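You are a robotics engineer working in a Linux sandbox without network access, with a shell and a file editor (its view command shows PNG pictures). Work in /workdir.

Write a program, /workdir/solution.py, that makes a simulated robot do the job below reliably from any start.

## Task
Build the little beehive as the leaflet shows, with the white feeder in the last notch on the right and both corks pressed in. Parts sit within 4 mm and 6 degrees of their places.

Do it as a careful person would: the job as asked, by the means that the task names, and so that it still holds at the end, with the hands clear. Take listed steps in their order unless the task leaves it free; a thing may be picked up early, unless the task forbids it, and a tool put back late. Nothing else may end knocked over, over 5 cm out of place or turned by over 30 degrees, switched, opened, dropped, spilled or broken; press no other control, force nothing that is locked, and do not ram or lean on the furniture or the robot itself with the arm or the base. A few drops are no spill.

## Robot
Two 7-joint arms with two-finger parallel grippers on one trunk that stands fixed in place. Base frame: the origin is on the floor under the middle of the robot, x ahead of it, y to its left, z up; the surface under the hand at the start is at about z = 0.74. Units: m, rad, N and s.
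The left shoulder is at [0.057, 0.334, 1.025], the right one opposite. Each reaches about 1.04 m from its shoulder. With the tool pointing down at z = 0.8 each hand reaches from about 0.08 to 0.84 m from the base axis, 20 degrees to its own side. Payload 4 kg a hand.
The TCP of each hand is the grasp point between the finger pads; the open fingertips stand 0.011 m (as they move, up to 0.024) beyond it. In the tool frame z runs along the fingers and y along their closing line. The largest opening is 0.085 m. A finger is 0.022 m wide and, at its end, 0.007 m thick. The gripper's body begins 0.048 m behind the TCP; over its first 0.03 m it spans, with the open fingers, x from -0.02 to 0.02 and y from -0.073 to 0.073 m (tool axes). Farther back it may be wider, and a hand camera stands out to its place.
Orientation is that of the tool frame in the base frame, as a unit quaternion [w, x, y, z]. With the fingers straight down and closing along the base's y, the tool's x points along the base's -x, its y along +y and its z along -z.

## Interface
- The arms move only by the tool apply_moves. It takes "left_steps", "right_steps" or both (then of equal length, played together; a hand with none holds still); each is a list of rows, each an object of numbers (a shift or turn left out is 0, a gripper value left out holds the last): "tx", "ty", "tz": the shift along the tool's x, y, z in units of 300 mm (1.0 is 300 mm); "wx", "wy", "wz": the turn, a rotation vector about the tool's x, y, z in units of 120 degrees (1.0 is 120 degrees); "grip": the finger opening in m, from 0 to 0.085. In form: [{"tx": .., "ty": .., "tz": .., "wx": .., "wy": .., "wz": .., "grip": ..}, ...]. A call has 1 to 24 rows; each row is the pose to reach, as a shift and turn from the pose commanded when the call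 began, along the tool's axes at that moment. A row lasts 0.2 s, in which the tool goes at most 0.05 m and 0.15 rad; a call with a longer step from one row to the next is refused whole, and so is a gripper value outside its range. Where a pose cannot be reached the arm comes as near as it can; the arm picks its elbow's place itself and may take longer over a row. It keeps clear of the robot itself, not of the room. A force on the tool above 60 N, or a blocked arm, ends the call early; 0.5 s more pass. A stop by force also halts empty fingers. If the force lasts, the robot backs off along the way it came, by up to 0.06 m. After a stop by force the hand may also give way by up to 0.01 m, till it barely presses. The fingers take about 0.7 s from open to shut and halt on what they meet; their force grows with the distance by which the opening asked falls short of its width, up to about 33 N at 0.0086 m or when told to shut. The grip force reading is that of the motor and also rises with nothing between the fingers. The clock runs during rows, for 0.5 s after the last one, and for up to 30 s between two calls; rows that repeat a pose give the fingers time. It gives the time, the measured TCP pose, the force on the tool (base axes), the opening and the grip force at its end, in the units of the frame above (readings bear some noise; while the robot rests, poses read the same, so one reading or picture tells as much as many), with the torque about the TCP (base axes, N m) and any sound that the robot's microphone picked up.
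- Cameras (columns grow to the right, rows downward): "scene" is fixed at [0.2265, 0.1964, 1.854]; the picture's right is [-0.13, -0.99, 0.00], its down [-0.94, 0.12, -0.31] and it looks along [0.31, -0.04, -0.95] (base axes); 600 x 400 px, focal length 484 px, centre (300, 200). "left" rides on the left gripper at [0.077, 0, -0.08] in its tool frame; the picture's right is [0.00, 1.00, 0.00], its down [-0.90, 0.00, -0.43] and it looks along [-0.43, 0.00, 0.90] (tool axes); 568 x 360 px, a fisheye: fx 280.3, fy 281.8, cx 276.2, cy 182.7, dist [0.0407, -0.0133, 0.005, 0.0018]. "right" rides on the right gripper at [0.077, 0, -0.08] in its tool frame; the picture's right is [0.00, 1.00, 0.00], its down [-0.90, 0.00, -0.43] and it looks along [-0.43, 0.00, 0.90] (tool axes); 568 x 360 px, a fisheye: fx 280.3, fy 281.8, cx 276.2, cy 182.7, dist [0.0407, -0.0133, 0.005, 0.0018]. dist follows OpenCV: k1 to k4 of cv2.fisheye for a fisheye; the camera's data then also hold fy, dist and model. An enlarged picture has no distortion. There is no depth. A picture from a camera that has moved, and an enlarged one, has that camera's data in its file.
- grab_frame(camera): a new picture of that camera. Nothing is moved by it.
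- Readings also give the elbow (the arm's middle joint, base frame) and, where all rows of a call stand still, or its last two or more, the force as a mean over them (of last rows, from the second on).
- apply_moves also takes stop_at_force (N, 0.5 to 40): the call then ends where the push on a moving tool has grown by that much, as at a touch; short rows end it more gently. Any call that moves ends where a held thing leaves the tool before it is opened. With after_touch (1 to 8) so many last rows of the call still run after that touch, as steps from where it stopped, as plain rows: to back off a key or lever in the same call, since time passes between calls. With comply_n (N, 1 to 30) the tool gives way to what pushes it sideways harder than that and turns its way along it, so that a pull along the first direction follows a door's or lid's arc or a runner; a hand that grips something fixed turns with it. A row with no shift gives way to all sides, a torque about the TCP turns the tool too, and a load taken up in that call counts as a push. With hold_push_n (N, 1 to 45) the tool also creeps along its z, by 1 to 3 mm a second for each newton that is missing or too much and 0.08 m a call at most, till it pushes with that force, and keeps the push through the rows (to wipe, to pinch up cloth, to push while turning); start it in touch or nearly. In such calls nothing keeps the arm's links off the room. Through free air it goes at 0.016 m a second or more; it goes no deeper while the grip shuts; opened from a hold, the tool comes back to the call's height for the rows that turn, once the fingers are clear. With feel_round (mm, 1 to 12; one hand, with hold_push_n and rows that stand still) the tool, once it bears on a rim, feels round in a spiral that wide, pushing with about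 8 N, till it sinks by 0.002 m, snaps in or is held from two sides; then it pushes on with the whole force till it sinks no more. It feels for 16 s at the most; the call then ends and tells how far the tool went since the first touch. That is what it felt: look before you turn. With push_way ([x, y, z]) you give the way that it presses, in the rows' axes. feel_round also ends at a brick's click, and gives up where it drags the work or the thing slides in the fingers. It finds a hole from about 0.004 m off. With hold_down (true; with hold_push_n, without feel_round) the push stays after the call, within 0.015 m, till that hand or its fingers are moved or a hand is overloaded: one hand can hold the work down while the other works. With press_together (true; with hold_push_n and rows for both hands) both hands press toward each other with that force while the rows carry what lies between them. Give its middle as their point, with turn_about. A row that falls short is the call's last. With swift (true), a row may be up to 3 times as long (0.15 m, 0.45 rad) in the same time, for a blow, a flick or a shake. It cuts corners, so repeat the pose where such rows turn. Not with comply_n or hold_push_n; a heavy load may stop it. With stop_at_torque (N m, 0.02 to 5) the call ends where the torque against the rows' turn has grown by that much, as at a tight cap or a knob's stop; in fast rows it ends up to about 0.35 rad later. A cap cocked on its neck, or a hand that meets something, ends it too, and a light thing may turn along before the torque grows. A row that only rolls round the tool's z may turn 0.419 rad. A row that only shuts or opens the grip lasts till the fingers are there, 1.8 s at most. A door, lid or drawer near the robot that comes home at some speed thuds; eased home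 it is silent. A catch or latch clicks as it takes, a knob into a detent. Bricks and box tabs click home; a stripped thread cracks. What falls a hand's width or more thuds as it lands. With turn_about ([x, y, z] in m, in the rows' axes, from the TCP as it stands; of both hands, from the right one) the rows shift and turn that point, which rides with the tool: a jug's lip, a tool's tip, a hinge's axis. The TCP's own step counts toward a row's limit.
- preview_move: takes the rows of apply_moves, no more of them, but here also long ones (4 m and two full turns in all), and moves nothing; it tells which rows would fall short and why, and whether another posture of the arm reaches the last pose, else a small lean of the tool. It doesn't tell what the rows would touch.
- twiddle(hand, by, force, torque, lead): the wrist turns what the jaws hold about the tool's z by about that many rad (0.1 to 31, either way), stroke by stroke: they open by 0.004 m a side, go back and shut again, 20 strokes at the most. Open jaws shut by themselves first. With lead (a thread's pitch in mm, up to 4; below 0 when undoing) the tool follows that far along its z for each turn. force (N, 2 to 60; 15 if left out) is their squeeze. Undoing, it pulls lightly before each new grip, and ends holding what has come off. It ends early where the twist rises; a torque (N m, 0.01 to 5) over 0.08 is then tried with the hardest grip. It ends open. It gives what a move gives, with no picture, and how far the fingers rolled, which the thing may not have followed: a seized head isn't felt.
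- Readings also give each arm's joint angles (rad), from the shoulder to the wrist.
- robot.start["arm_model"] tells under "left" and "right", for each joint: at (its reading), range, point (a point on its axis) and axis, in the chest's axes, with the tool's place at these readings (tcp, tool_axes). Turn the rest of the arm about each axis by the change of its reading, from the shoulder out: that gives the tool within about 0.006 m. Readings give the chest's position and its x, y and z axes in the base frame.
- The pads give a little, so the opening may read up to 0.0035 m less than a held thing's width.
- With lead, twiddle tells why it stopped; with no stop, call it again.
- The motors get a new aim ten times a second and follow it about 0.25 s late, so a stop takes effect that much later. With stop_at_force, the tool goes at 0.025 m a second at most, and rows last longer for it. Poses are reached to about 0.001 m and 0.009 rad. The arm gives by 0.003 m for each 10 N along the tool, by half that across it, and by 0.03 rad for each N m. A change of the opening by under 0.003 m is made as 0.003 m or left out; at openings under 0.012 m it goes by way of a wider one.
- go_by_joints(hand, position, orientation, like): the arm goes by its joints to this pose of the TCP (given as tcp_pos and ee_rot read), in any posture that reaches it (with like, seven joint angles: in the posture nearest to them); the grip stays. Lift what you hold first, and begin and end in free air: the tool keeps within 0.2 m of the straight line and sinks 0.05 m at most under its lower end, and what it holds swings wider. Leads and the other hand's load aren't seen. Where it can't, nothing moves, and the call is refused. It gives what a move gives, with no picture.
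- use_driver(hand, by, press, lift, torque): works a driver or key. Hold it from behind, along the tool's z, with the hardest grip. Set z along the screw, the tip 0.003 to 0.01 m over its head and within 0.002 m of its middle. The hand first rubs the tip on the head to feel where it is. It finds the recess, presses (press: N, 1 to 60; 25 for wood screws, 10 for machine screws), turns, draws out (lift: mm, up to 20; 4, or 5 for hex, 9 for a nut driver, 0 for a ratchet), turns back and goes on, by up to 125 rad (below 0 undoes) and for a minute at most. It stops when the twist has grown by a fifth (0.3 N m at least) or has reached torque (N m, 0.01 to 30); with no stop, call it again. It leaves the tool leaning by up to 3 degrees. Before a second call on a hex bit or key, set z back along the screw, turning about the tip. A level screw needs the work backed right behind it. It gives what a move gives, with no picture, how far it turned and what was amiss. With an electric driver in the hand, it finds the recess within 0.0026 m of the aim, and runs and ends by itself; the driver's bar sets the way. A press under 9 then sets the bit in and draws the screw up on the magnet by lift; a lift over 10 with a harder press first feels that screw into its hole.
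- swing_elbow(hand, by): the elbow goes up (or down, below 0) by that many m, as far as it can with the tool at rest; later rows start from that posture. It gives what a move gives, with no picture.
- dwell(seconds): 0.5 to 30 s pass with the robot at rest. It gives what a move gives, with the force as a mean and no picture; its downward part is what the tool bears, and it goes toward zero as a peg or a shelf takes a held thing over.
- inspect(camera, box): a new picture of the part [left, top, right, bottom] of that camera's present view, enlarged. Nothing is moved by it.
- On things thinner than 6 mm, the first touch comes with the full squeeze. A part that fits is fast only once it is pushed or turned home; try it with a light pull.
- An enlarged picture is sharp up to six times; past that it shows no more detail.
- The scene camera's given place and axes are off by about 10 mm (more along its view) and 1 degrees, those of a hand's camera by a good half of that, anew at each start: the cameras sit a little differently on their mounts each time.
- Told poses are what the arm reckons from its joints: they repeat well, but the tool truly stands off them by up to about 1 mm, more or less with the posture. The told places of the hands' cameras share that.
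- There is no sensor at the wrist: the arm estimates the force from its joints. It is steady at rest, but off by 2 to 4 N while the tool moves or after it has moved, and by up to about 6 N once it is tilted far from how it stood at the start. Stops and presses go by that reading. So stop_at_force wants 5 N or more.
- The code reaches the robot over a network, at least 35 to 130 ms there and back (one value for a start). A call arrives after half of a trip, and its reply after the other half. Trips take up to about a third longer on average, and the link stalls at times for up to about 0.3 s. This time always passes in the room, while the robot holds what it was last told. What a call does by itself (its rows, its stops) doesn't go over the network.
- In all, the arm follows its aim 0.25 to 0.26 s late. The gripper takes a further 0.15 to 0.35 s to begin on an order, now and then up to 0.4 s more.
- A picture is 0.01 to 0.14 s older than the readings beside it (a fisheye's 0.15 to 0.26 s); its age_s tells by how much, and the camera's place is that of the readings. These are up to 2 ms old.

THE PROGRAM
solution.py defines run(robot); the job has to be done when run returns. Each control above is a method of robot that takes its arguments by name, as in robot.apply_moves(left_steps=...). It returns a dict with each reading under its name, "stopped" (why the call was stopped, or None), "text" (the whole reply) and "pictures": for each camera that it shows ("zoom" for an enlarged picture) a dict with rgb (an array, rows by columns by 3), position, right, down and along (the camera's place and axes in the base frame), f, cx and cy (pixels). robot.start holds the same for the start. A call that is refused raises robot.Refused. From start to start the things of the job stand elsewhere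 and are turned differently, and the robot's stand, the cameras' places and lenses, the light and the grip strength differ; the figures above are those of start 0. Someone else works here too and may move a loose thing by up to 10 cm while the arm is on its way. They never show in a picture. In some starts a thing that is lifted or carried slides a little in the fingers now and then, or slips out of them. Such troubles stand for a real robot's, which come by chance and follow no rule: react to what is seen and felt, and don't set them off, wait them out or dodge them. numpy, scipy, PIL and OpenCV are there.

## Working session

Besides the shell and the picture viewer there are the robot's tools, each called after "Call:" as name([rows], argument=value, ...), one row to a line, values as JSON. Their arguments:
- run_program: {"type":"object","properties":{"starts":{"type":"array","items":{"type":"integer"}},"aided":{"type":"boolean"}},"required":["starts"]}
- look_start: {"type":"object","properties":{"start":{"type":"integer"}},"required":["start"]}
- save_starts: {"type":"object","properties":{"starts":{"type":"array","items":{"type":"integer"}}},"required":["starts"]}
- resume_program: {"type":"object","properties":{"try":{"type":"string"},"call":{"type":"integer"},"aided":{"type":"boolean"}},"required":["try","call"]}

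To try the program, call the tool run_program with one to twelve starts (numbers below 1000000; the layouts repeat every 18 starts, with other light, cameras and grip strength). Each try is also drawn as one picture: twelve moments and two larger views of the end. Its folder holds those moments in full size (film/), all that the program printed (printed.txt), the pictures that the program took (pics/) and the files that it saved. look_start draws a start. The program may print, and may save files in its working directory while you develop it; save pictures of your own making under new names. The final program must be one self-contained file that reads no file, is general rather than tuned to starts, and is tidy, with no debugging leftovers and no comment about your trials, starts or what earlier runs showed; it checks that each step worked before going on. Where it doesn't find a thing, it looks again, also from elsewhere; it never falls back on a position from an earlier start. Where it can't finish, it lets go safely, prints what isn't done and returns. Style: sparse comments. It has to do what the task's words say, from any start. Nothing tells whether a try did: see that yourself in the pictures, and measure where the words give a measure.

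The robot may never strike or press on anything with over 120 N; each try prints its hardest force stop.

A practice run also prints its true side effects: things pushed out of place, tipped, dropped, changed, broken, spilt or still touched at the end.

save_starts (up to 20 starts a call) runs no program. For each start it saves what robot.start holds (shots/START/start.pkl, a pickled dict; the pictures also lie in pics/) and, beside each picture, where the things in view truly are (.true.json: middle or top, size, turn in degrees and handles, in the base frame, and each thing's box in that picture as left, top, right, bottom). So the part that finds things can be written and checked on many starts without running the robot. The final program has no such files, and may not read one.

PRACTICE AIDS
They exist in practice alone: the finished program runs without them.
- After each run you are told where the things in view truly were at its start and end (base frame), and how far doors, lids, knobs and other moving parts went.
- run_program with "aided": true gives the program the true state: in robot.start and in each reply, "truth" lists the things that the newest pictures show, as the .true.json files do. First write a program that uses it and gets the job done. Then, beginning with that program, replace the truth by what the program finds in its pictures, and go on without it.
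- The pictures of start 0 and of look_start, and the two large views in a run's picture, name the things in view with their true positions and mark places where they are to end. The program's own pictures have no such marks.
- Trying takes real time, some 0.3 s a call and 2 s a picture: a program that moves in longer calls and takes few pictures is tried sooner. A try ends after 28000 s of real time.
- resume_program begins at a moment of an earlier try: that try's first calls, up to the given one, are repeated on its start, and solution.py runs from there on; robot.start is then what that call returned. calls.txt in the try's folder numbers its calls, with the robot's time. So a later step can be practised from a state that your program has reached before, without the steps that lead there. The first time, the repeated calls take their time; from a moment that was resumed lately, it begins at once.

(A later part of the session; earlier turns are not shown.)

View /workdir/runs/033_start305/film.png

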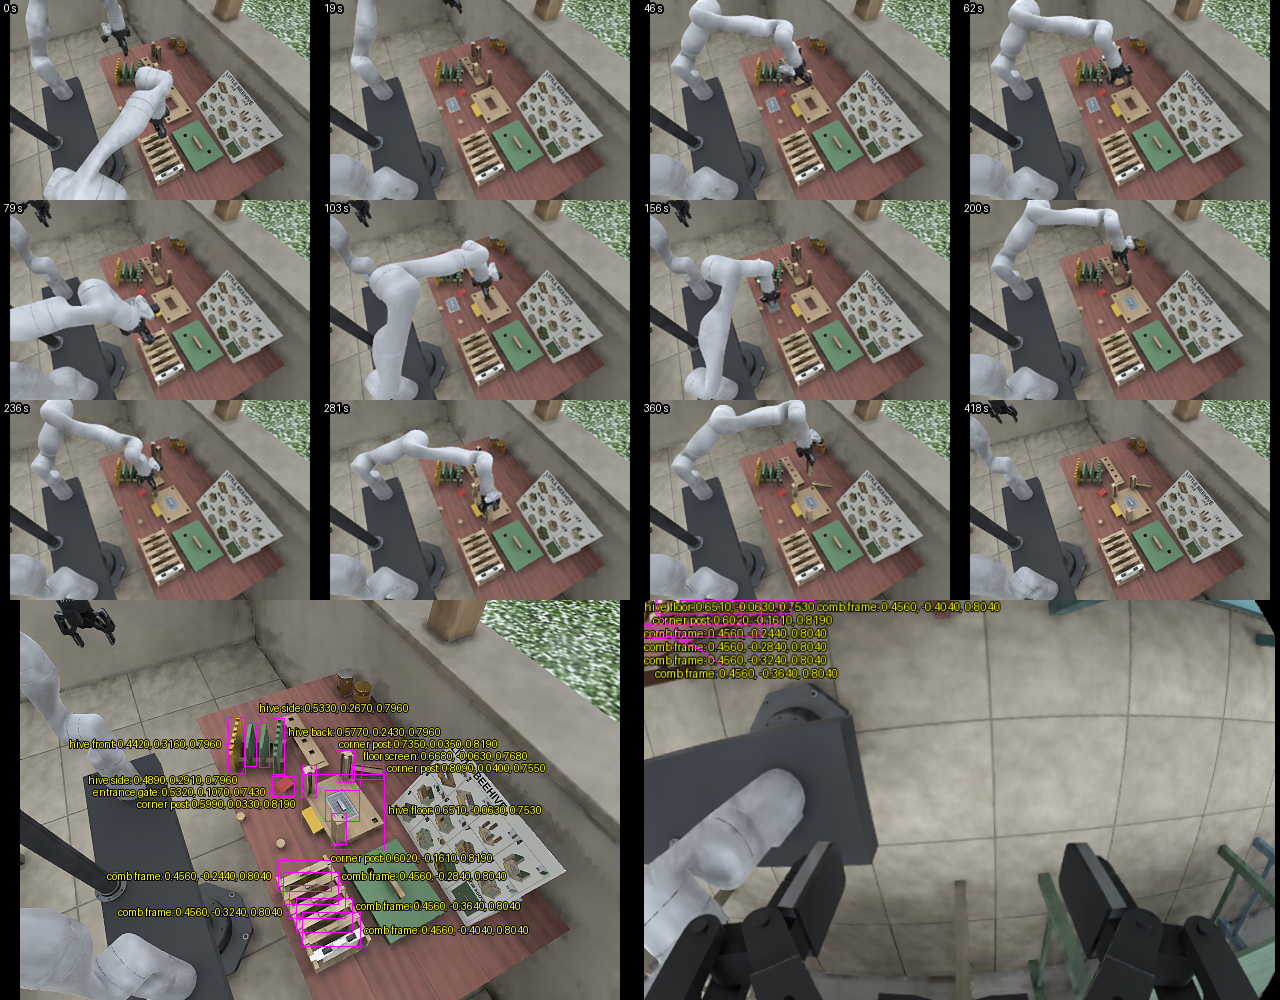

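View /workdir/v/m033.png

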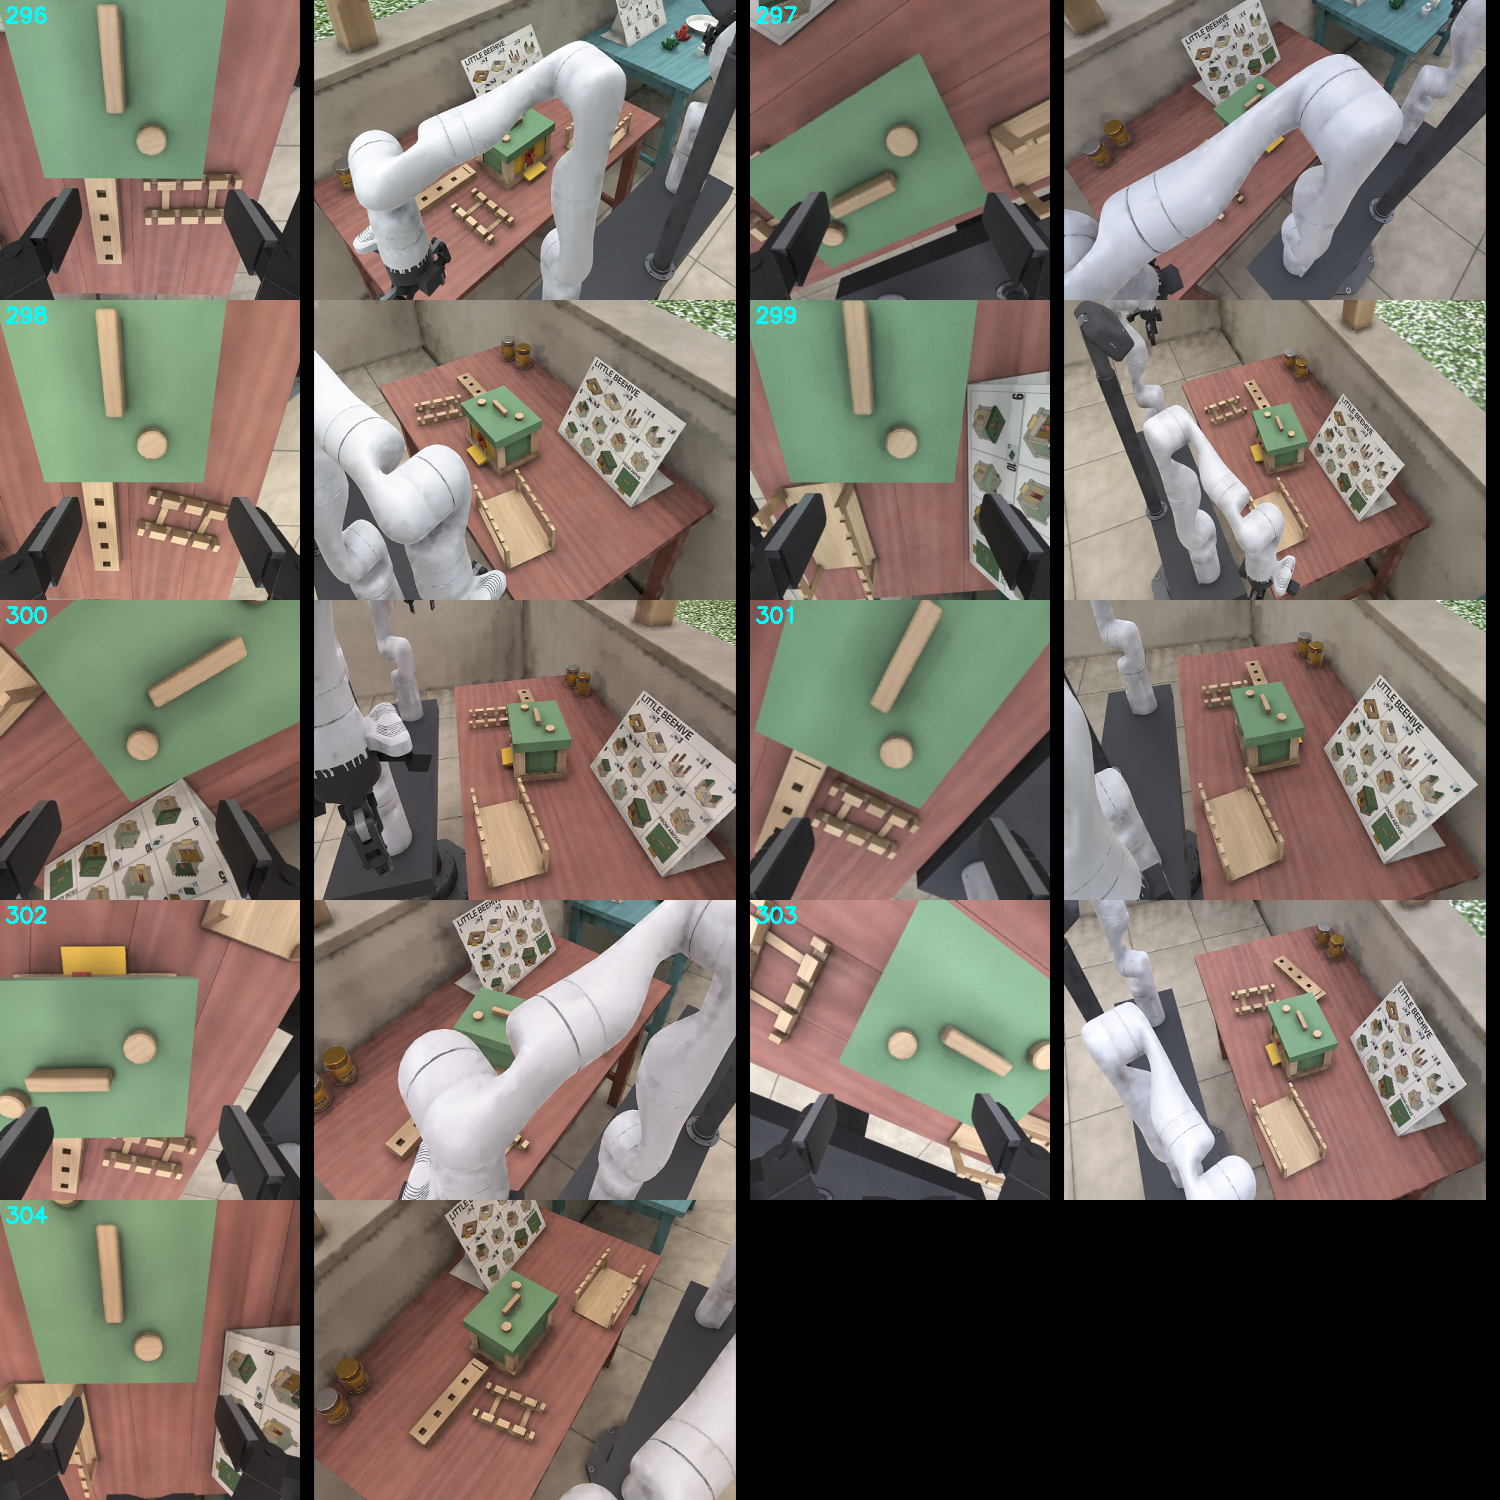

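```bash
cd /workdir && cut -c1-200 runs/033_start305/calls.txt | sed -n 115,200p; cat cs.py; cat fin.py
```

```text
115 249.3 s inspect
116 250.4 s apply_moves
117 252.0 s apply_moves
118 253.8 s apply_moves
119 255.2 s apply_moves
120 257.1 s apply_moves
121 259.6 s apply_moves
122 266.2 s go_by_joints
123 268.2 s apply_moves
124 268.6 s inspect
125 270.7 s apply_moves
126 271.1 s inspect
127 272.4 s apply_moves
128 272.8 s inspect
129 274.1 s apply_moves
130 274.4 s inspect
131 278.8 s apply_moves
132 279.3 s inspect
133 281.4 s apply_moves
134 284.1 s apply_moves
135 285.1 s apply_moves
136 286.7 s apply_moves
137 287.1 s inspect
138 293.8 s go_by_joints
139 294.2 s inspect
140 295.9 s apply_moves
141 298.7 s apply_moves
142 299.1 s inspect
143 300.9 s apply_moves
144 302.5 s apply_moves
145 304.3 s apply_moves
146 306.0 s apply_moves
147 308.0 s apply_moves
148 310.2 s apply_moves
149 312.1 s go_by_joints
150 313.7 s apply_moves
151 315.1 s apply_moves
152 318.1 s go_by_joints
153 318.6 s inspect
154 320.3 s go_by_joints
155 320.7 s inspect
156 323.5 s go_by_joints
157 323.9 s inspect
158 325.9 s apply_moves
159 326.3 s inspect
160 338.6 s go_by_joints
161 339.0 s inspect
162 340.5 s apply_moves
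163 343.2 s apply_moves
164 343.6 s inspect
165 344.7 s apply_moves
166 346.3 s apply_moves
167 348.1 s apply_moves
168 349.5 s apply_moves
169 351.5 s apply_moves
170 351.9 s inspect
171 353.6 s apply_moves
172 359.7 s go_by_joints
173 361.1 s apply_moves
174 361.5 s inspect
175 363.6 s apply_moves
176 363.9 s inspect
177 365.2 s apply_moves
178 365.6 s inspect
179 366.7 s apply_moves
180 367.1 s inspect
181 368.4 s apply_moves
182 368.8 s inspect
183 369.9 s apply_moves
184 370.3 s inspect
185 374.8 s apply_moves
186 375.2 s inspect
187 376.9 s apply_moves
188 378.9 s apply_moves
189 379.9 s apply_moves
190 381.3 s apply_moves
191 381.6 s inspect
192 385.0 s go_by_joints
193 385.4 s inspect
194 387.3 s go_by_joints
195 387.7 s inspect
196 415.6 s go_by_joints
197 418.2 s go_by_joints
# cs.py RUN cols width ids...
import sys,cv2,glob,numpy as np
d=glob.glob('runs/'+sys.argv[1]+'*')[0] if not sys.argv[1].startswith('runs') else sys.argv[1]
cols,w=int(sys.argv[2]),int(sys.argv[3]); ims=[]
for a in sys.argv[4:]:
    im=cv2.imread(f'{d}/pics/{int(a):03d}_zoom.png'); im=cv2.resize(im,(w,int(w*im.shape[0]/im.shape[1])),interpolation=cv2.INTER_AREA)
    cv2.putText(im,a,(5,22),0,0.7,(255,255,0),2); ims.append(im)
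while len(ims)%cols: ims.append(0*ims[0])
cv2.imwrite('v/m.png',np.vstack([np.hstack(ims[i:i+cols]) for i in range(0,len(ims),cols)]))
from dev import *
class Fin:
    """left-arm views of a run of the final build"""
    def __init__(s,name,n=9):
        s.dir=sorted(glob.glob(f'runs/*{name}'))[-1]; s.cam=Camera()
        s.ids=sorted(int(os.path.basename(f).split('_')[0]) for f in glob.glob(s.dir+'/pics/*_zoom.png'))
        c=f'v/cam_{name}.pkl'
        if os.path.exists(c): s.cam.mount,s.cam.cast,K=pickle.load(open(c,'rb')); s.things=[Body(k,T) for k,T in K]; return
        own=[s.view(i) for i in s.ids[:n]]; rolled=[s.view(i) for i in s.ids[n:n+4]]
        s.cam.balance([v.rgb for v in own]); calibrate(s.cam,rolled,own,find_floor(own))
        s.things=[]; search_all(own+rolled,s.things)
        pickle.dump((s.cam.mount,s.cam.cast,[(b.kind,b.T) for b in s.things]),open(c,'wb'))
    def view(s,i,opening=0.085,dir=None):
        f=f'{dir or s.dir}/pics/{i:03d}_zoom.'; p=json.load(open(f+'json')); p['rgb']=cv2.imread(f+'png')[:,:,::-1].copy()
        v=View(p,s.cam); a=np.radians(25.3)
        M=pose(LENS,np.array([[0,1,0],[-np.cos(a),0,-np.sin(a)],[-np.sin(a),0,np.cos(a)]]).T)
        v.tool=v.told@inv(M); v.blinds=[hand_at(v.tool,opening,False)]; return v
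```

```bash
cd /workdir && sed -n 1119,1790p solution.py
```

```text
# ---------------------------------------------------------------- the arms

ZOOM = [101, 75, 451, 275]
LENS = np.array([0.077, 0, -0.08])
TOUCH = 7.0
BYWAYS = ((0, 0, 0), (0, -0.3, 0.15), (0.35, -0.1, 0), (0, 0, -0.35), (0, -0.5, 0.2), (-0.35, -0.1, 0), (0.6, -0.2, -0.2))


class Trouble(Exception):
    """A step did not work as planned."""


class Blocked(Trouble):
    """The arm has no way to a pose."""


class Lost(Trouble):
    """A part is not where it was thought to be."""


class Slipped(Lost):
    """A part has left the fingers."""


def clearance(points, slack, bodies, far=0.06):
    """The least distance from the points, each less its slack, to the bodies."""
    middle = points.mean(0)
    spread = np.linalg.norm(points - middle, axis=1).max() + slack.max()
    for body in bodies:
        if norm(body.middle - middle) < spread + body.shape.radius + far:
            local = apply(inv(body.T), points)
            near = (np.abs(local - body.shape.middle) < body.shape.half + max(far, 0) + slack[:, None]).all(1)
            if near.any():
                far = min(far, (body.shape.distance(local[near]) - slack[near]).min())
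    return far


def room(body, bodies, far=0.06):
    return clearance(apply(body.T, body.shape.skin), body.shape.slack, bodies, far)


def backed(T, far):
    return shifted(T, -far * T[:3, 2])


def between(A, B, share):
    return pose(A[:3, 3] + share * (B[:3, 3] - A[:3, 3]), A[:3, :3] @ rot(share * rotvec(inv(A) @ B)))


def limb(a, b):
    return Body("arm", along_line(a, b), Shape(block(OTHER, 52, 52, (-50, norm(b - a) / MM + 50)), pitch=0))


class Arm:
    def __init__(self, robot, readings, name):
        self.robot, self.readings, self.name = robot, readings, name
        self.side, self.camera = 1 if name == "left" else -1, Camera()
        model = readings["arm_model"][name]
        chest = pose(readings["chest position"], np.array(readings["chest axes"]).T)
        self.limits, self.zero = np.array(model["range"]), np.array(model["at"])
        self.points = apply(chest, np.array(model["point"]))
        self.axes = unit(np.array(model["axis"]) @ chest[:3, :3].T)
        self.tool = chest @ pose(model["tcp"], rot(rotvec(np.array(model["tool_axes"]).T)))
        self.upright, points, axes = self.forward(np.zeros(7))
        self.signs = np.sign(axes.sum(1))
        self.shoulder = np.r_[points[0, :2], points[1, 2]]
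        self.offset = self.upright[1, 3] - self.shoulder[1]
        self.lengths = np.diff([points[1, 2], points[3, 2], points[5, 2], self.upright[2, 3]])
        self.column = limb(self.shoulder - 0.3 * EZ, self.shoulder)
        self.commanded, self.heard = self.pose, ""

    @property
    def pose(self):
        w, *xyz = self.readings[f"{self.name}_ee_rot"]
        return pose(self.readings[f"{self.name}_tcp_pos"], Rotation.from_quat([*xyz, w]).as_matrix())

    @property
    def joints(self):
        return np.array(self.readings[f"{self.name}_joint angles"])

    @property
    def opening(self):
        return self.readings[f"{self.name}_opening"]

    @property
    def force(self):
        return np.array(self.readings[f"{self.name}_contact_force"])

    def forward(self, q):
        T, points, axes = np.eye(4), [], []
        for point, axis, angle in zip(self.points, self.axes, q - self.zero):
            points.append(apply(T, point))
            axes.append(T[:3, :3] @ axis)
            R = rot(axis * angle)
            T = T @ pose(point - R @ point, R)
        return T @ self.tool, np.array(points), np.array(axes)

    def solve(self, T, joints=7):
        """The joint angles for a tool pose with the elbow up, or None if one of the first so many is out of range."""
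        upper, fore, hand = self.lengths
        x, y, z = T[:3, 3] - hand * T[:3, 2] - self.shoulder
        out = np.sqrt(max(x * x + y * y - self.offset ** 2, 0))
        bend = np.arccos(np.clip((out * out + z * z - upper ** 2 - fore ** 2) / (2 * upper * fore), -1, 1))
        if out < 0.1 or not 0.3 < bend < self.limits[3, 1] - 0.06:
            return None
        heading = np.arctan2(y, x) - np.arctan2(self.offset, out)
        lean = np.arctan2(out, z) - np.arctan2(fore * np.sin(bend), upper + fore * np.cos(bend))
        M = rot(-EY * (lean + bend)) @ rot(-EZ * heading) @ T[:3, :3] @ self.upright[:3, :3].T
        sign = -1 if M[0, 2] < -0.7 * abs(M[1, 2]) else 1
        q = self.signs * [heading, lean, 0, bend, np.arctan2(sign * M[1, 2], sign * M[0, 2]),
                          sign * np.arccos(np.clip(M[2, 2], -1, 1)), np.arctan2(sign * M[2, 1], -sign * M[2, 0])]
        return q if ((q > self.limits[:, 0] + 0.06) & (q < self.limits[:, 1] - 0.06))[:joints].all() else None

    def facing(self, point, tilt):
        """The tool's axes with the fingers down, leaning away from the shoulder toward a point."""
        return rot(EZ * np.arctan2(*(point - self.shoulder)[1::-1])) @ rot(EX * PI) @ rot(EY * tilt)

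    def bodies(self, q):
        T, points, _ = self.forward(q)
        return [limb(points[1], points[3]), limb(points[3], points[5]), hand_at(T, 0.085)]

    @property
    def rest(self):
        return np.array([1.25 * self.side * self.signs[0], 0, 0, 1.7, 0, 1.44, np.clip(self.joints[6], -1.6, 1.6)])

    def call(self, control, goal=None, **arguments):
        try:
            reply = getattr(self.robot, control)(**arguments)
        except self.robot.Refused as refusal:
            raise Blocked(f"{control} was refused") from refusal
        self.readings.update(reply)
        self.heard = str(reply.get("heard", ""))
        if goal is not None:
            # The measured pose scatters round the commanded one, from which the next rows count.
            reached = not reply["stopped"] and not apart(goal, self.pose, 0.002 + 0.0005 * max(norm(self.force), 2), 0.03)
            self.commanded = between(goal, self.pose, 0.3 * (norm(self.force) < 6) if reached else 1)
        if "left the tool" in (reply.get("stopped") or ""):
            raise Slipped("a part slipped out")
        return reply

    def move(self, *poses, pace=0.045, **options):
        """Goes straight from pose to pose; tells whether nothing stopped it."""
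        way = [self.commanded]
        for T in poses:
            start, (far, angle) = way[-1], gap(way[-1], T)
            if far > 0.6:
                raise Trouble("too far for a straight move")
            count = int(max(far / pace, angle / 0.13)) + 1
            way += [between(start, T, (k + 1) / count) for k in range(count)]
        for leg in (way[k:k + 24] for k in range(1, len(way), 24)):
            rows = [dict(zip(("tx", "ty", "tz", "wx", "wy", "wz"), np.r_[D[:3, 3] / 0.3, rotvec(D) * 1.5 / PI].tolist()))
                    for D in inv(self.commanded) @ leg]
            if self.call("apply_moves", leg[-1], **{f"{self.name}_steps": rows}, **options)["stopped"]:
                return False
        return True

    def feel(self, *poses, pace=0.005, force=TOUCH):
        return self.move(*poses, pace=pace, stop_at_force=force)

    def grip(self, opening):
        self.call("apply_moves", **{f"{self.name}_steps": [{"grip": float(np.clip(opening, 0, 0.085))}]})

    def swing(self, goal):
        start = self.joints
        legs = int(np.max(np.abs(goal - start) / [1.0, 1.2, 1.2, 1.5, 1.3, 1.3, 7])) + 1
        for k in range(legs):
            way = [start + (goal - start) * (k + share) / legs for share in np.linspace(0.1, 1, 10)]
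            T = self.forward(way[-1])[0]
            *xyz, w = Rotation.from_matrix(T[:3, :3]).as_quat().tolist()
            try:
                free = not self.call("go_by_joints", T, hand=self.name, position=T[:3, 3].tolist(),
                                     orientation=[w, *xyz], like=way[-1].tolist())["stopped"]
            except Blocked:
                free = self.move(*(self.forward(q)[0] for q in way))
            if not free:
                raise Trouble("the arm was stopped on its way")

    def travel(self, goal, obstacles, load=None):
        """Goes up, over and down to a pose; load is the held body, posed in the tool's frame."""
        carried = [b for b in (hand_at(np.eye(4), self.opening), load) if b]

        def free(T):
            return min(room(b.put(T @ b.T), obstacles) for b in carried)

        def height(T):
            return max(0.025, min(b.put(T @ b.T).bottom for b in carried) - TABLE - 0.11)

        def exits(T, q, joints):
            inward, least = unit((self.shoulder - T[:3, 3]) * [1, 1, 0]), min(free(T) - 0.004, 0.015)
            found, low = [(0, T, q)], self.solve(T, 0)
            for rise in (0.035, 0.07, 0.11, 0.16, 0.22):
                for pull, lean in ((0, 0), (0.03, 0), (0, 0.12), (0.06, 0), (0, 0.25), (0.1, 0), (0.06, 0.25), (0.15, 0)):
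                    up = nudged(T, np.r_[rise * EZ + pull * inward, lean * np.cross(EZ, inward)], T[:3, 3])
                    high = self.solve(up, joints)
                    if high is not None and all(free(between(T, up, s)) > least for s in (0.2, 0.4, 0.7, 1)):
                        step = high[:4] - (q if low is None else low)[:4]
                        near = q + np.r_[step, 0, -(step[1] + step[3] + lean) * np.cos(q[4]), 0]
                        found.append((rise + pull + 0.3 * lean, up, high if joints == 7 else near))
                        break
            return found

        def swept(way, bar):
            least = 1
            for a, b in zip(way, way[1:]):
                for q in np.linspace(a, b, int(np.abs((b - a) * [20, 20, 10, 12, 8, 10, 4]).max()) + 2):
                    T = self.forward(q)[0]
                    least = min(least, height(T), free(T), q[3] - 0.2)
                    if least <= bar:
                        return least
            return least
        start, end, best = self.pose, self.solve(goal), (0.012, None, None)
        if end is None:
            raise Blocked("out of reach")
        far, angle = gap(start, goal)
        if far < 0.15 and angle < 0.5 and np.abs(end - self.joints).max() < 1:
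            if all(free(between(start, goal, s)) > 0.015 for s in np.linspace(0.1, 0.9, 7)):
                best = (1, start, [])
        routes = [] if best[0] == 1 else itertools.product(exits(start, self.joints, 4), exits(goal, end, 7))
        routes = sorted(routes, key=lambda route: route[0][0] + route[1][0])
        for (heading, lean, bend), ((_, up, a), (_, _, b)) in itertools.product(BYWAYS, routes):
            aside = np.array([heading * self.side * self.signs[0], lean, 0, bend, 0, 0, 0])
            if best[0] > (0.025 if aside.any() else 0.05):
                break
            way = [a + share * (b - a) + aside for share in (0.15, 0.85) if aside.any()] + [b]
            best = max(best, (swept([a, *way], best[0]), up, way), key=lambda option: option[0])
        _, up, way = best
        if way is None:
            raise Blocked("no free way for the arm")
        if gap(start, up)[0] > MM and not self.move(up):
            raise Trouble("the arm was stopped on its way")
        for q in way:
            self.swing(q)
        if apart(self.pose, goal, 0.003, 0.02) and not self.move(goal):
            raise Trouble("the arm was stopped on its way")

    def look(self, blinds=()):
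        time.sleep(0.3)
        picture = self.call("inspect", camera=self.name, box=ZOOM)["pictures"]["zoom"]
        return View(picture, self.camera, [hand_at(self.pose, self.opening, False), *blinds])


# ---------------------------------------------------------------- the bench

LOOKOUTS = {"left": ((0.2, 0.62), (0.5, 0.62), (0.74, 0.52), (0.76, 0.28), (0.52, 0.4), (0.33, 0.36), (0.22, 0.12),
                     (0.42, 0.08), (0.62, 0.12)),
            "right": ((0.28, -0.54), (0.56, -0.5), (0.46, -0.3), (0.28, -0.16), (0.66, -0.14))}
TABLE_TOP = Body("table", pose(EZ * TABLE), Shape(block(OTHER, (-300, 1300), 1000, (-100, 0)), pitch=0))
OPEN, SEATED = 0.085, (0.002, 0.002, 0.002, 0.01, 0.01, 0.02)


def sits(part, seat, times=1):
    """Whether a part is in a seat, allowing for a cork's roundness and for a wall's ends, which the grooves hide."""
    D = inv(seat) @ part.T
    slack = 7 if part.kind == "cork" else (9, 3.5, 3.5) if part.kind in WALLS else 3.5
    angle = norm(D[:3, 2] - EZ) if part.kind == "cork" else norm(rotvec(D))
    return max(norm(D[:3, 3] / MM / slack), angle / 0.08) < times


class Bench:
    """The two arms, and what their cameras have shown of the things on the table."""

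    def __init__(self, robot):
        readings = dict(robot.start)
        self.arms = [Arm(robot, readings, name) for name in HANDS]
        self.things, self.hive, self.spots, self.recounted = [], [], [], False
        self.clutter = TABLE_TOP.put(pose(EZ * (TABLE + 0.16)))

    def other(self, arm):
        return self.arms[arm is self.arms[0]]

    def loose(self, kind):
        return [b for b in self.things if b.kind == kind and b not in self.hive]

    def without(self, *bodies):
        return [b for b in self.things if b not in bodies]

    def robot_parts(self, arm):
        other = self.other(arm)
        return [arm.column, other.column, *other.bodies(other.rest)]

    def park(self, arm):
        if np.abs(arm.joints - arm.rest)[:6].max() > 0.45:
            arm.travel(arm.forward(arm.rest)[0], [TABLE_TOP, self.clutter, *self.things])

    def go(self, arm, T, part=None):
        self.park(self.other(arm))
        load = part and part.put(inv(arm.pose) @ part.T)
        arm.travel(T, [TABLE_TOP, self.clutter, *self.robot_parts(arm), *self.without(part)], load)

    def look(self, arm):
        return arm.look(self.other(arm).bodies(self.other(arm).joints))

    def look_from(self, arm, spots):
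        views = []
        for spot in spots:
            eye = np.array([*spot, 1.2])
            R = arm.facing(eye, 0.35)
            T = pose(eye - R @ LENS, R)
            if arm.solve(T) is not None and room(hand_at(T, OPEN), [self.clutter, *self.robot_parts(arm)]) > 0.04:
                with contextlib.suppress(Blocked):
                    self.go(arm, T)
                    views.append(self.look(arm))
        return views or [self.look(arm)]

    def rolled_views(self, arm, floor):
        R = arm.facing(floor[:3, 3], 0.25)
        q = arm.solve(pose(floor[:3, 3] - 0.25 * R[:, 2], R))
        views = []
        for q[6] in (2.1, 0.7, -0.7, -2.1):
            self.go(arm, arm.forward(q)[0])
            views.append(self.look(arm))
        return views

    def survey(self):
        """Calibrates both cameras on the floor and finds everything on the table."""
        views, floor = [], None
        for arm in self.arms:
            for shift in ((0, 0), (0.04, -0.06), (-0.03, 0.06)):
                own = self.look_from(arm, np.add(LOOKOUTS[arm.name], shift))
                arm.camera.balance([v.rgb for v in own])
                floor = find_floor(own) if floor is None else floor
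                rolled = [] if floor is None else self.rolled_views(arm, floor)
                floor = calibrate(arm.camera, rolled, own, floor) if rolled else None
< truncated lines 324-411 >
...r", 1, [at(0, -71, DECK)]),
         "gate": ("front", 1, [at(0, -6.4, 0)]),
         "frame": ("floor", 2, [at(x, 0, DECK + 99.5) for x in NOTCHES[:-1]]),
         "feeder": ("floor", 2, [at(NOTCHES[-1], 0, DECK + 99.5)]),
         "roof": ("floor", 2, [at(0, 0, 122)]),
         "cork": ("roof", 4, [at(70 * s, 34 * s, 26) for s in (1, -1)])}
BERTHS = [*(("strip", "post", at(x, 0, 30) @ pose(R=R), 14) for x in STRIP_SOCKETS for R in spins(4)),
          *(("strip", "gate", at(STRIP_SLOT, 0, 5, a) @ at(0, 1.55), 25) for a in (PI / 2, -PI / 2)),
          *(("rack", "gate", at(x, y, 7, a) @ at(0, 4.6) @ turn(EX * 0.26), 24)
            for x in (45, -45) for y in (-75, -25, 25, 75) for a in (0, PI)),
          *((holder, kind, T @ pose(R=R), 24 if kind in WALLS else 90)
            for holder, kind, T in HOLDS if kind in WALLS + HANGERS for R in spins(2))]

Hold = namedtuple("Hold", "cost opening joints")
Job = namedtuple("Job", "cost arm grasp part place take leave")


class Grasp:
    """A tool pose in a part's frame; a rough grasp sits on edges and only serves to move the part over the table."""

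    def __init__(self, T, width, cost):
        self.T, self.width, self.cost, self.rough = T, width, cost, cost >= ROUGH
        self.edge_on = abs(T[1, 1]) > 0.9
        self.from_behind = not self.edge_on and apply(T, LENS)[1] > -0.02


def pinches(point, across, width, depth, tilts, cost=0.0, base=None):
    """Grasps that close across a point, reaching depth beyond it, or down to just short of a base plane through it."""
    found = []
    for tilt, sign in itertools.product(tilts, (1, -1)):
        y, z = sign * across, rot(across * np.radians(tilt)) @ -EZ
        tip = np.array(point) + depth * z
        if base is not None:
            tip += (2 + 10.5 * norm(np.cross(z, base)) - depth * z @ base) * base
        found.append(Grasp(pose(tip * MM - fingertip(width * MM) * z, np.c_[np.cross(y, z), y, z]), width * MM, cost))
    return found


@lru_cache(None)
def grasps(kind):
    steep, aslant = (-30, -15, 0, 15, 30), [s * a for a in (40, 50, 60, 75, 90, 105, 120, 135) for s in (1, -1)]
    if kind == "post":
        found = [g for across, side in ((EX, EY), (EY, EX)) for g in pinches(98 * EZ + 2 * side, across, 30, 14, steep)
                 + pinches(95 * EZ, across, 30, 4, aslant, 0.3) + pinches(55 * EZ, across, 30, 4, aslant, 0.5)]
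        for twist in np.radians((12, 25, 65, 78, 102, 115, 155, 168)):
            found += pinches(58 * EZ, rot(EZ * twist)[0], 40, 0, (-115, -90, -65, 65, 90, 115), ROUGH)
    elif kind == "gate":
        found = (pinches((0, -3.1, 59), EX, 17.8, 8, range(10, 130, 10), 0, -EY)
                 + [g for y, z, tilt in ((-6.5, 59, 5), (-3.5, 62, 0), (-5, 62, -5), (-7, 62, -10))
                    for g in pinches((0, y, z), EX, 17.8, 8, [tilt], 0.5, -EY)])
        for grasp in found:
            grasp.cost += 0.7 * grasp.from_behind
        found += (pinches((0, -1.5, 56), EX, 45, 5, range(-130, 50, 10), 0.5)
                  + pinches((0, -1.5, 26), EX, 45, 4.5, (-74,), 1.5)
                  + pinches((0, -8.8, 59), EY, 17.6, 7, (*steep, *aslant), 0.3)
                  + [g for s in (1, -1) for g in pinches((14 * s, -1.5, 37), EY, 3.1, 6, s * np.arange(50, 130, 10), 1)])
    elif kind == "cork":
        found = [g for R in spins(6, PI) for g in pinches(9 * EZ, R[0], 30, 7, (*steep, -45, 45), 0, EZ)]
        found += pinches(21.8 * EZ, EX, 30, 7, (-125, -135, -145), 0.5, -EZ)
        found += pinches(15.5 * EZ, EX, 30, 5, aslant[1::2], 0.5)
    elif kind in WALLS:
        found = [g for z, depth, cost in ((78, 14, 0), (60, 14, 0.3), (85, 10, 0.5))
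                 for g in pinches(z * EZ, EY, 12, depth, steep, cost)]
        for s in (1, -1):
            end = s * (SHAPES[kind].half[0] / MM - 18)
            found += (pinches((-15 * s, 0, 90), EY, 12, 8, (40 * s, 45 * s))
                      + pinches((end, 0, 78), EY, 12, 10, s * np.array([0, 20, 40, 55, 70]), 1.5))
        for x in () if kind == "side" else (-28, 0, 28):
            found += [g for s in (1, -1) for g in pinches((x, 6 * s, 100), EX, 14.4, 5.5, (-35 * s, -45 * s), 2)]
    elif kind == "floor":
        found = pinches((0, 57.75, 14), EY, 62.5, 9, steep)
        found += [g for s in (1, -1) for g in pinches((82 * s, 0, 14), EX, 72, 9, steep, 0.5)]
    elif kind in HANGERS:
        found = (pinches(0.5 * EZ, EX, 11.8, 9, steep, 0, EZ) + pinches(0.5 * EZ, EX, 11.8, 9, (-60, -45, 45, 60), 1.5, EZ)
                 + pinches(0.5 * EZ, EY, 31.6, 3, (*steep, -70, -60, -45, 45, 60, 70), 2, EZ))
        for s in (1, -1):
            found += (pinches((0, 55 * s, -4.5), EX, 22, 8, s * np.array([-25, -45, -65]), 2.5)
                      + pinches((0, 42 * s, -4.5), EX, 22, 5, s * np.array([0, -30]), 2.5))
    else:
        height, width = (34.5, 16) if kind == "roof" else (3.9, 11)
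        found = pinches(height * EZ, EY, width, 9, steep, 0, EZ)
    part = Body(kind, np.eye(4))
    hands = [hand_at(grasp.T, grasp.width + 8 * MM) for grasp in found]
    return [grasp for grasp, hand in zip(found, hands) if min(room(hand, [part]), room(part, [hand])) > MM]


class Place:
    """Where a part is set down, in its host's frame, and the offsets (mm) at which it pauses on the way in."""

    def __init__(self, host, local, depth, stops=None, lean=np.zeros(3), fall=0):
        self.host, self.local, self.lean, self.fall = host, at(z=fall) @ local, lean, fall
        self.stops = np.array(stops or [(0, 0, depth + more) for more in (30, 9, 3)]) * MM - fall * MM * EZ

    def aim(self, offset=(0, 0, 0)):
        T = self.host.T @ pose(offset) @ self.local
        return pose(T[:3, 3], rot(self.lean * max(0, 1 + (offset[2] - self.stops[0, 2]) / 0.06)) @ T[:3, :3])

    def rest(self, kind):
        """The part's pose once it is let go: the gate leans over in the rack's wide slots."""
        return self.aim() @ (at(0, 2.3) @ turn(EX * 0.18) if (kind, self.host.kind) == ("gate", "rack") else at(z=-self.fall))


def empty_slots(kind, hive):
    """For each slot of a kind that is still empty, the ways in which a part may sit in it."""
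    holder, turns, poses = SLOTS[kind]
    slots = []
    for host, T in itertools.product([b for b in hive if b.kind == holder], poses):
        stops, falls = None, [0]
        if kind == "gate":
            # A hand that reaches over the wall has to let the gate slide the last bit.
            stops, falls = [(0, -18, 65), (0, -4, 46), (0, 1.2, 37)], [0, 16]
        elif kind in HANGERS:
            inward = -2 * round(T[0, 3] / 0.1)
            stops = [(inward, 0, 125), (inward, 0, 38), (inward / 2, 0, 22), (0, 0, 13)]
        # Over a far slot, a flat part leans toward the robot, or the wrist would be out of reach.
        along, point = (host.T @ T)[:3, :2] @ [kind in WALLS, kind in HANGERS], (host.T @ T)[:3, 3] * [1, 1, 0]
        lean = along * (along @ np.cross(unit(point), EZ)) * np.interp(norm(point), (0.66, 0.72), (0, 0.07))
        if kind == "gate":
            lean = 0.12 * host.T[:3, 0]
        if all(gap(host.T @ T, b.T)[0] > 0.012 for b in hive if b.kind == kind):
            slots.append([Place(host, T @ pose(R=R), DEPTHS[kind], stops, lean, fall) for R in spins(turns) for fall in falls])
    return slots


def seats_near(part, hive):
    slots = empty_slots(part.kind, hive) if part.kind in SLOTS else []
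    return [place.rest(part.kind) for slot in slots for place in slot if sits(part, place.rest(part.kind), 4)][:1]


def stations(bench, part, things):
    """Places among the things where a part can be set down to be taken anew."""
    places, others = [], [bench.clutter, *things]
    for (holder, kind, T, depth), host in itertools.product(BERTHS, things):
        if (holder, kind) == (host.kind, part.kind) and room(part.put(host.T @ T), [b for b in things if b is not host]) > 0.012:
            places.append(Place(host, T, depth))
    if part.kind in WALLS + HANGERS:
        return places
    rests = resting(part.shape, [R @ stable(part) for R in spins(8)])
    taken = np.full((1, 3), 9.0)
    spots = [(spot, clearance(spot[None], np.zeros(1), others, 0.15)) for spot in bench.spots]
    for count, liking in ((5, 0), (7, 6)):
        for spot, free in sorted(spots, key=lambda s: norm(s[0][:2] - [0.45, part.middle[1]]) - liking * s[1]):
            if len(taken) <= count and free > 0.04 and np.linalg.norm(taken - spot, axis=1).min() > 0.08:
                poses = [T for T in (shifted(T, spot * [1, 1, 0]) for T in rests) if room(part.put(T), others) > 0.02]
                places += [Place(TABLE_TOP, inv(TABLE_TOP.T) @ T, 2) for T in poses]
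                taken = np.vstack([taken, spot]) if poses else taken
    return places


def stable(part):
    """The nearest way in which the part can rest on the bare table; a cork on its head goes onto its side."""
    R = part.T[:3, :3]
    sides = {"post": [EX, -EX, EY, -EY], "cork": [EY] * int(R[2, 2] < 0.3)}.get(part.kind, [])
    ups = np.array([rest[2, :3] for rest in usual_rests(part.kind, part.shape)] + sides)
    up = R @ ups[np.argmax(ups @ R[2])]
    return rot(unit(np.cross(up, EZ)) * np.arccos(min(up[2], 1))) @ R


def holds(bench, kind, T, rise, things, among=None, top=None):
    """How each arm and grasp can reach a part at a pose and lift it."""
    found, rooms = {}, {}
    obstacles, robot_parts = [TABLE_TOP, bench.clutter, *things], lru_cache(None)(bench.robot_parts)
    for arm, grasp in itertools.product(bench.arms, grasps(kind)) if among is None else among:
        tool = T @ grasp.T
        if tool[2, 2] > -0.3:
            continue
        way = [tool, backed(tool, HOVER), shifted(tool, rise * EZ) if top is None else top @ grasp.T]
        joints = list(itertools.takewhile(lambda q: q is not None, map(arm.solve, way)))
        if len(joints) < 3 or np.ptp(joints, axis=0).max() > 0.9 or np.abs(joints)[:, 5].min() < 0.25:
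            continue
        if grasp not in rooms:
            rooms[grasp] = finger_room(way, grasp.width, obstacles)
        margin, opening = rooms[grasp]
        if margin > 0.4 * MM and all(room(hand_at(P, OPEN), robot_parts(arm)) > 0.022 for P in way):
            spare = min((joints - arm.limits[:, 0]).min(), (arm.limits[:, 1] - joints).min(), np.min(joints, 0)[3] - 0.24)
            cost = grasp.cost + 2 * (1 + tool[2, 2]) + 0.006 / (margin + MM) + 0.06 / spare
            found[arm, grasp] = Hold(cost, opening, joints[0])
    return found


def finger_room(way, width, obstacles):
    """The hand's least clearance on its way in and out, and the opening that leaves the most."""
    tool, hover, lifted = way
    most = min(room(hand_at(T, width), obstacles, 0.012) for T in (tool, between(tool, lifted, 0.5), lifted))
    best = (0, 0)
    if most > 0 and room(hand_at(hover, OPEN), obstacles) > 0.01:
        for spare in (0.024, 0.016, 0.01, 0.007, 0.004):
            if spare / 2 > best[0] < most:
                hands = [hand_at(backed(tool, far), width + spare) for far in (0, 0.02, 0.05)]
                best = max(best, (min(room(hand, obstacles, min(most, spare / 2)) for hand in hands), width + spare))
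    return best


def least_cost(found):
    return min((hold.cost for hold in found.values()), default=99)


def cheapest(jobs):
    return min(filter(None, jobs), key=lambda job: job.cost, default=None)


def pair_up(part, takes, place, leaves):
    return [Job(take.cost + leaves[key].cost + 0.05 * norm(take.joints - leaves[key].joints), *key, part, place,
                take.opening, leaves[key].opening) for key, take in takes.items() if key in leaves]


def lift_of(part):
    """How far a part has to rise to come clear of what it stands in."""
    return 0.045 if part.kind in WALLS and part.bottom < TABLE + 0.015 else DEPTHS[part.kind] * MM + 0.02


def reach(bench, kind, place, things, among=None):
    found = holds(bench, kind, place.aim(), 0, things, among, place.aim(place.stops[0]))
    # To a camera behind the gate, the front wall hides its rails.
    blind = 9 * (place.host.kind == "front")
    return {(arm, grasp): hold._replace(cost=hold.cost + blind * grasp.from_behind + 0.1 * place.fall)
            for (arm, grasp), hold in found.items() if place.host is TABLE_TOP or not grasp.rough}


def plan(bench, parts, slots):
    """The next carry toward filling one of the slots."""
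    astray = [part for part in parts if any(gap(part.T, slot[0].aim())[0] < 0.02 for slot in slots)]
    kind, parts = parts[0].kind, astray or parts
    for part in parts:
        if kind == "cork" and part.T[2, 2] < -0.9:
            alike = [part.T @ pose(R=R) for R in spins(12)]
            part.T = max(alike, key=lambda T: len(holds(bench, kind, T, 0, bench.without(part))))
    takes = {part: holds(bench, kind, part.T, lift_of(part), bench.without(part)) for part in parts}
    staying = bench.without(*(parts if len(parts) == 1 else astray))
    leaves = {place: reach(bench, kind, place, staying) for slot in slots for place in slot}
    jobs = [[cheapest(job for place in slot for job in pair_up(part, takes[part], place, leaves[place])) for slot in slots]
            for part in parts]
    costs = np.array([[job.cost if job else 99 for job in row] for row in jobs])
    direct = cheapest(jobs[i][j] for i, j in zip(*linear_sum_assignment(costs)))
    if direct and direct.cost < AWKWARD:
        return direct
    return cheapest([direct, *(detour(bench, part, takes[part], leaves.values(), bench.without(part)) for part in parts)])


def detour(bench, part, takes, leaves, later):
    """A carry to a station from which the part can go on; later are the things that will stand around by then."""
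    def remaining(places):
        found = {place: holds(bench, part.kind, place.rest(part.kind), lift_of(part), later, onward) for place in places}
        return {place: min(hold.cost + onward[key] for key, hold in found[place].items()) for place in places if found[place]}
    if not takes:
        return None
    now, onward, best = bench.without(part), {}, None
    first, further = ([p for p in stations(bench, part, things) if apart(p.rest(part.kind), part.T, 0.01, 0.3)]
                      for things in (now, later))
    for key, hold in itertools.chain(*(found.items() for found in leaves)):
        onward[key] = min(hold.cost, onward.get(key, np.inf))
    for fair in (AWKWARD + 2, 99, 99):
        for place, cost in remaining(first).items():
            jobs = pair_up(part, takes, place, reach(bench, part.kind, place, now, takes))
            best = cheapest([best, *(job._replace(cost=job.cost + cost) for job in jobs)])
        if best and best.cost < fair:
            break
        costs, onward = remaining(further), {}
        for place in sorted(costs, key=costs.get)[:14]:
            for key, hold in reach(bench, part.kind, place, later).items():
                onward[key] = min(hold.cost + costs[place], onward.get(key, np.inf))
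    return best
```

```bash
cd /workdir && cp solution.py /tmp/solution_033.py && rm -rf /tmp/src_033 && cp -r src /tmp/src_033 && timeout 60 python3 cs.py runs/033_start305 4 420 167 169 173 185 187 189 191 194 226 228 230; sed -n 1440,1532p solution.py
```

```text
                rolled = [] if floor is None else self.rolled_views(arm, floor)
                floor = calibrate(arm.camera, rolled, own, floor) if rolled else None
                if floor is not None:
                    break
            else:
                raise Trouble("the floor was not found")
            views += own + rolled
        search_all(views, self.things)
        self.hive = self.loose("floor")
        if self.missing():
            views = self.recount(views=views)
        self.clutter, self.spots = survey_ground(views, self.things)

    def missing(self):
        return [kind for kind, count in COUNTS.items() if sum(b.kind == kind for b in self.things) < count]

    def forget_absent(self, views):
        """Drops the loose things that the pictures show not to be where they were."""
        gone = [b for b in self.without(*self.hive) if absent(b, views, self.without(b))]
        self.things = self.without(*gone)
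        return gone

    def find_hive(self, views):
        if not self.hive:
            return
        whole, rest = joined(self.hive), self.without(*self.hive)
        if absent(whole, views, rest) or len(best_views(whole, views, rest, 3)) == 3:
            found = [whole] if settle(whole, views, rest).quality > SEEN else search("floor", 1, views, rest, whole.shape)
            if found:
                carry(self.hive, found[0].T)

    def audit(self, views):
        """Strikes parts that have been knocked out of their places off the hive's list."""
        for part in self.hive[1:]:
            others, seen = self.without(part), part.put(part.T)
            shown = best_views(part, views, others, 3)
            fit([Belief(seen, SEATED)], shown, others, (2.5, 1.5, 1.2))
            if len(shown) < 3 or quality(seen if sits(seen, part.T) else part, shown, others) > SEEN:
                continue
            seen = settle(part.put(part.T), views, others, 1.5, True)
            if seen.quality > SURE and not sits(seen, part.T) and not clashes(seen, others):
                part.T = seen.T
                self.hive.remove(part)
            elif part.kind in ("post", "cork") and absent(part, shown, others):
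                self.hive.remove(part)
                self.things.remove(part)

    def measure_hive(self, arm, tool):
        """Measures the hive with an empty hand, for a part that will hide it."""
        self.go(arm, backed(tool, 0.04))
        whole = joined(self.hive)
        if settle(whole, [self.look(arm)], self.without(*self.hive), 0.3).quality < SEEN - 0.1:
            self.recount(whole.middle)
            raise Trouble("the hive is not where it was")
        carry(self.hive, whole.T)

    def find_anew(self, part, near=None, *poses):
        self.things, self.hive = self.without(part), [b for b in self.hive if b is not part]
        self.recount(part.middle if near is None else near, hints=[part, *map(part.put, poses)])

    def recount(self, near=None, views=(), hints=()):
        """Looks anew for what has moved or is missing: round a point first, then from all over."""
        rounds = [[(arm, np.add(LOOKOUTS[arm.name], shift)) for arm in self.arms] for shift in ((0.04, 0.07), (-0.04, -0.07))]
        if near is not None:
            ring = near[:2] + np.array([(-0.16, 0), (-0.03, 0.14), (0.1, 0.02), (-0.03, -0.14), (-0.02, 0)])
            rounds.insert(0, [(self.arms[int(near[1] < -0.05)], ring)])
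        views, self.recounted = list(views), True
        for arm, spots in itertools.chain(*rounds):
            views += self.look_from(arm, spots)
            self.forget_absent(views)
            self.find_hive(views)
            search_all(views, self.things, self.hive, hints)
            self.hive = self.hive or self.loose("floor")
            if not self.missing():
                self.audit(views)
            if not self.missing():
                break
        return views


# ---------------------------------------------------------------- choosing grasps and places

HOVER, ROUGH, AWKWARD = 0.09, 4, 11
DEPTHS = {"floor": 0, "screen": 6, "post": 14, "side": 120, "back": 120, "front": 120, "gate": 33.5, "frame": 100, "feeder": 100,
          "roof": 24, "cork": 8}
SLOTS = {"screen": ("floor", 2, [at(0, 0, 20)]),
         "post": ("floor", 1, [at(97 * a, 68 * b, DECK, k * PI / 2) for k, (a, b) in enumerate(CORNERS)]),
         "side": ("floor", 2, [at(x, 0, DECK, PI / 2) for x in (100, -100)]),
         "back": ("floor", 2, [at(0, 71, DECK)]),
         "front": ("floor", 1, [at(0, -71, DECK)]),
         "gate": ("front", 1, [at(0, -6.4, 0)]),
         "frame": ("floor", 2, [at(x, 0, DECK + 99.5) for x in NOTCHES[:-1]]),
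         "feeder": ("floor", 2, [at(NOTCHES[-1], 0, DECK + 99.5)]),
```

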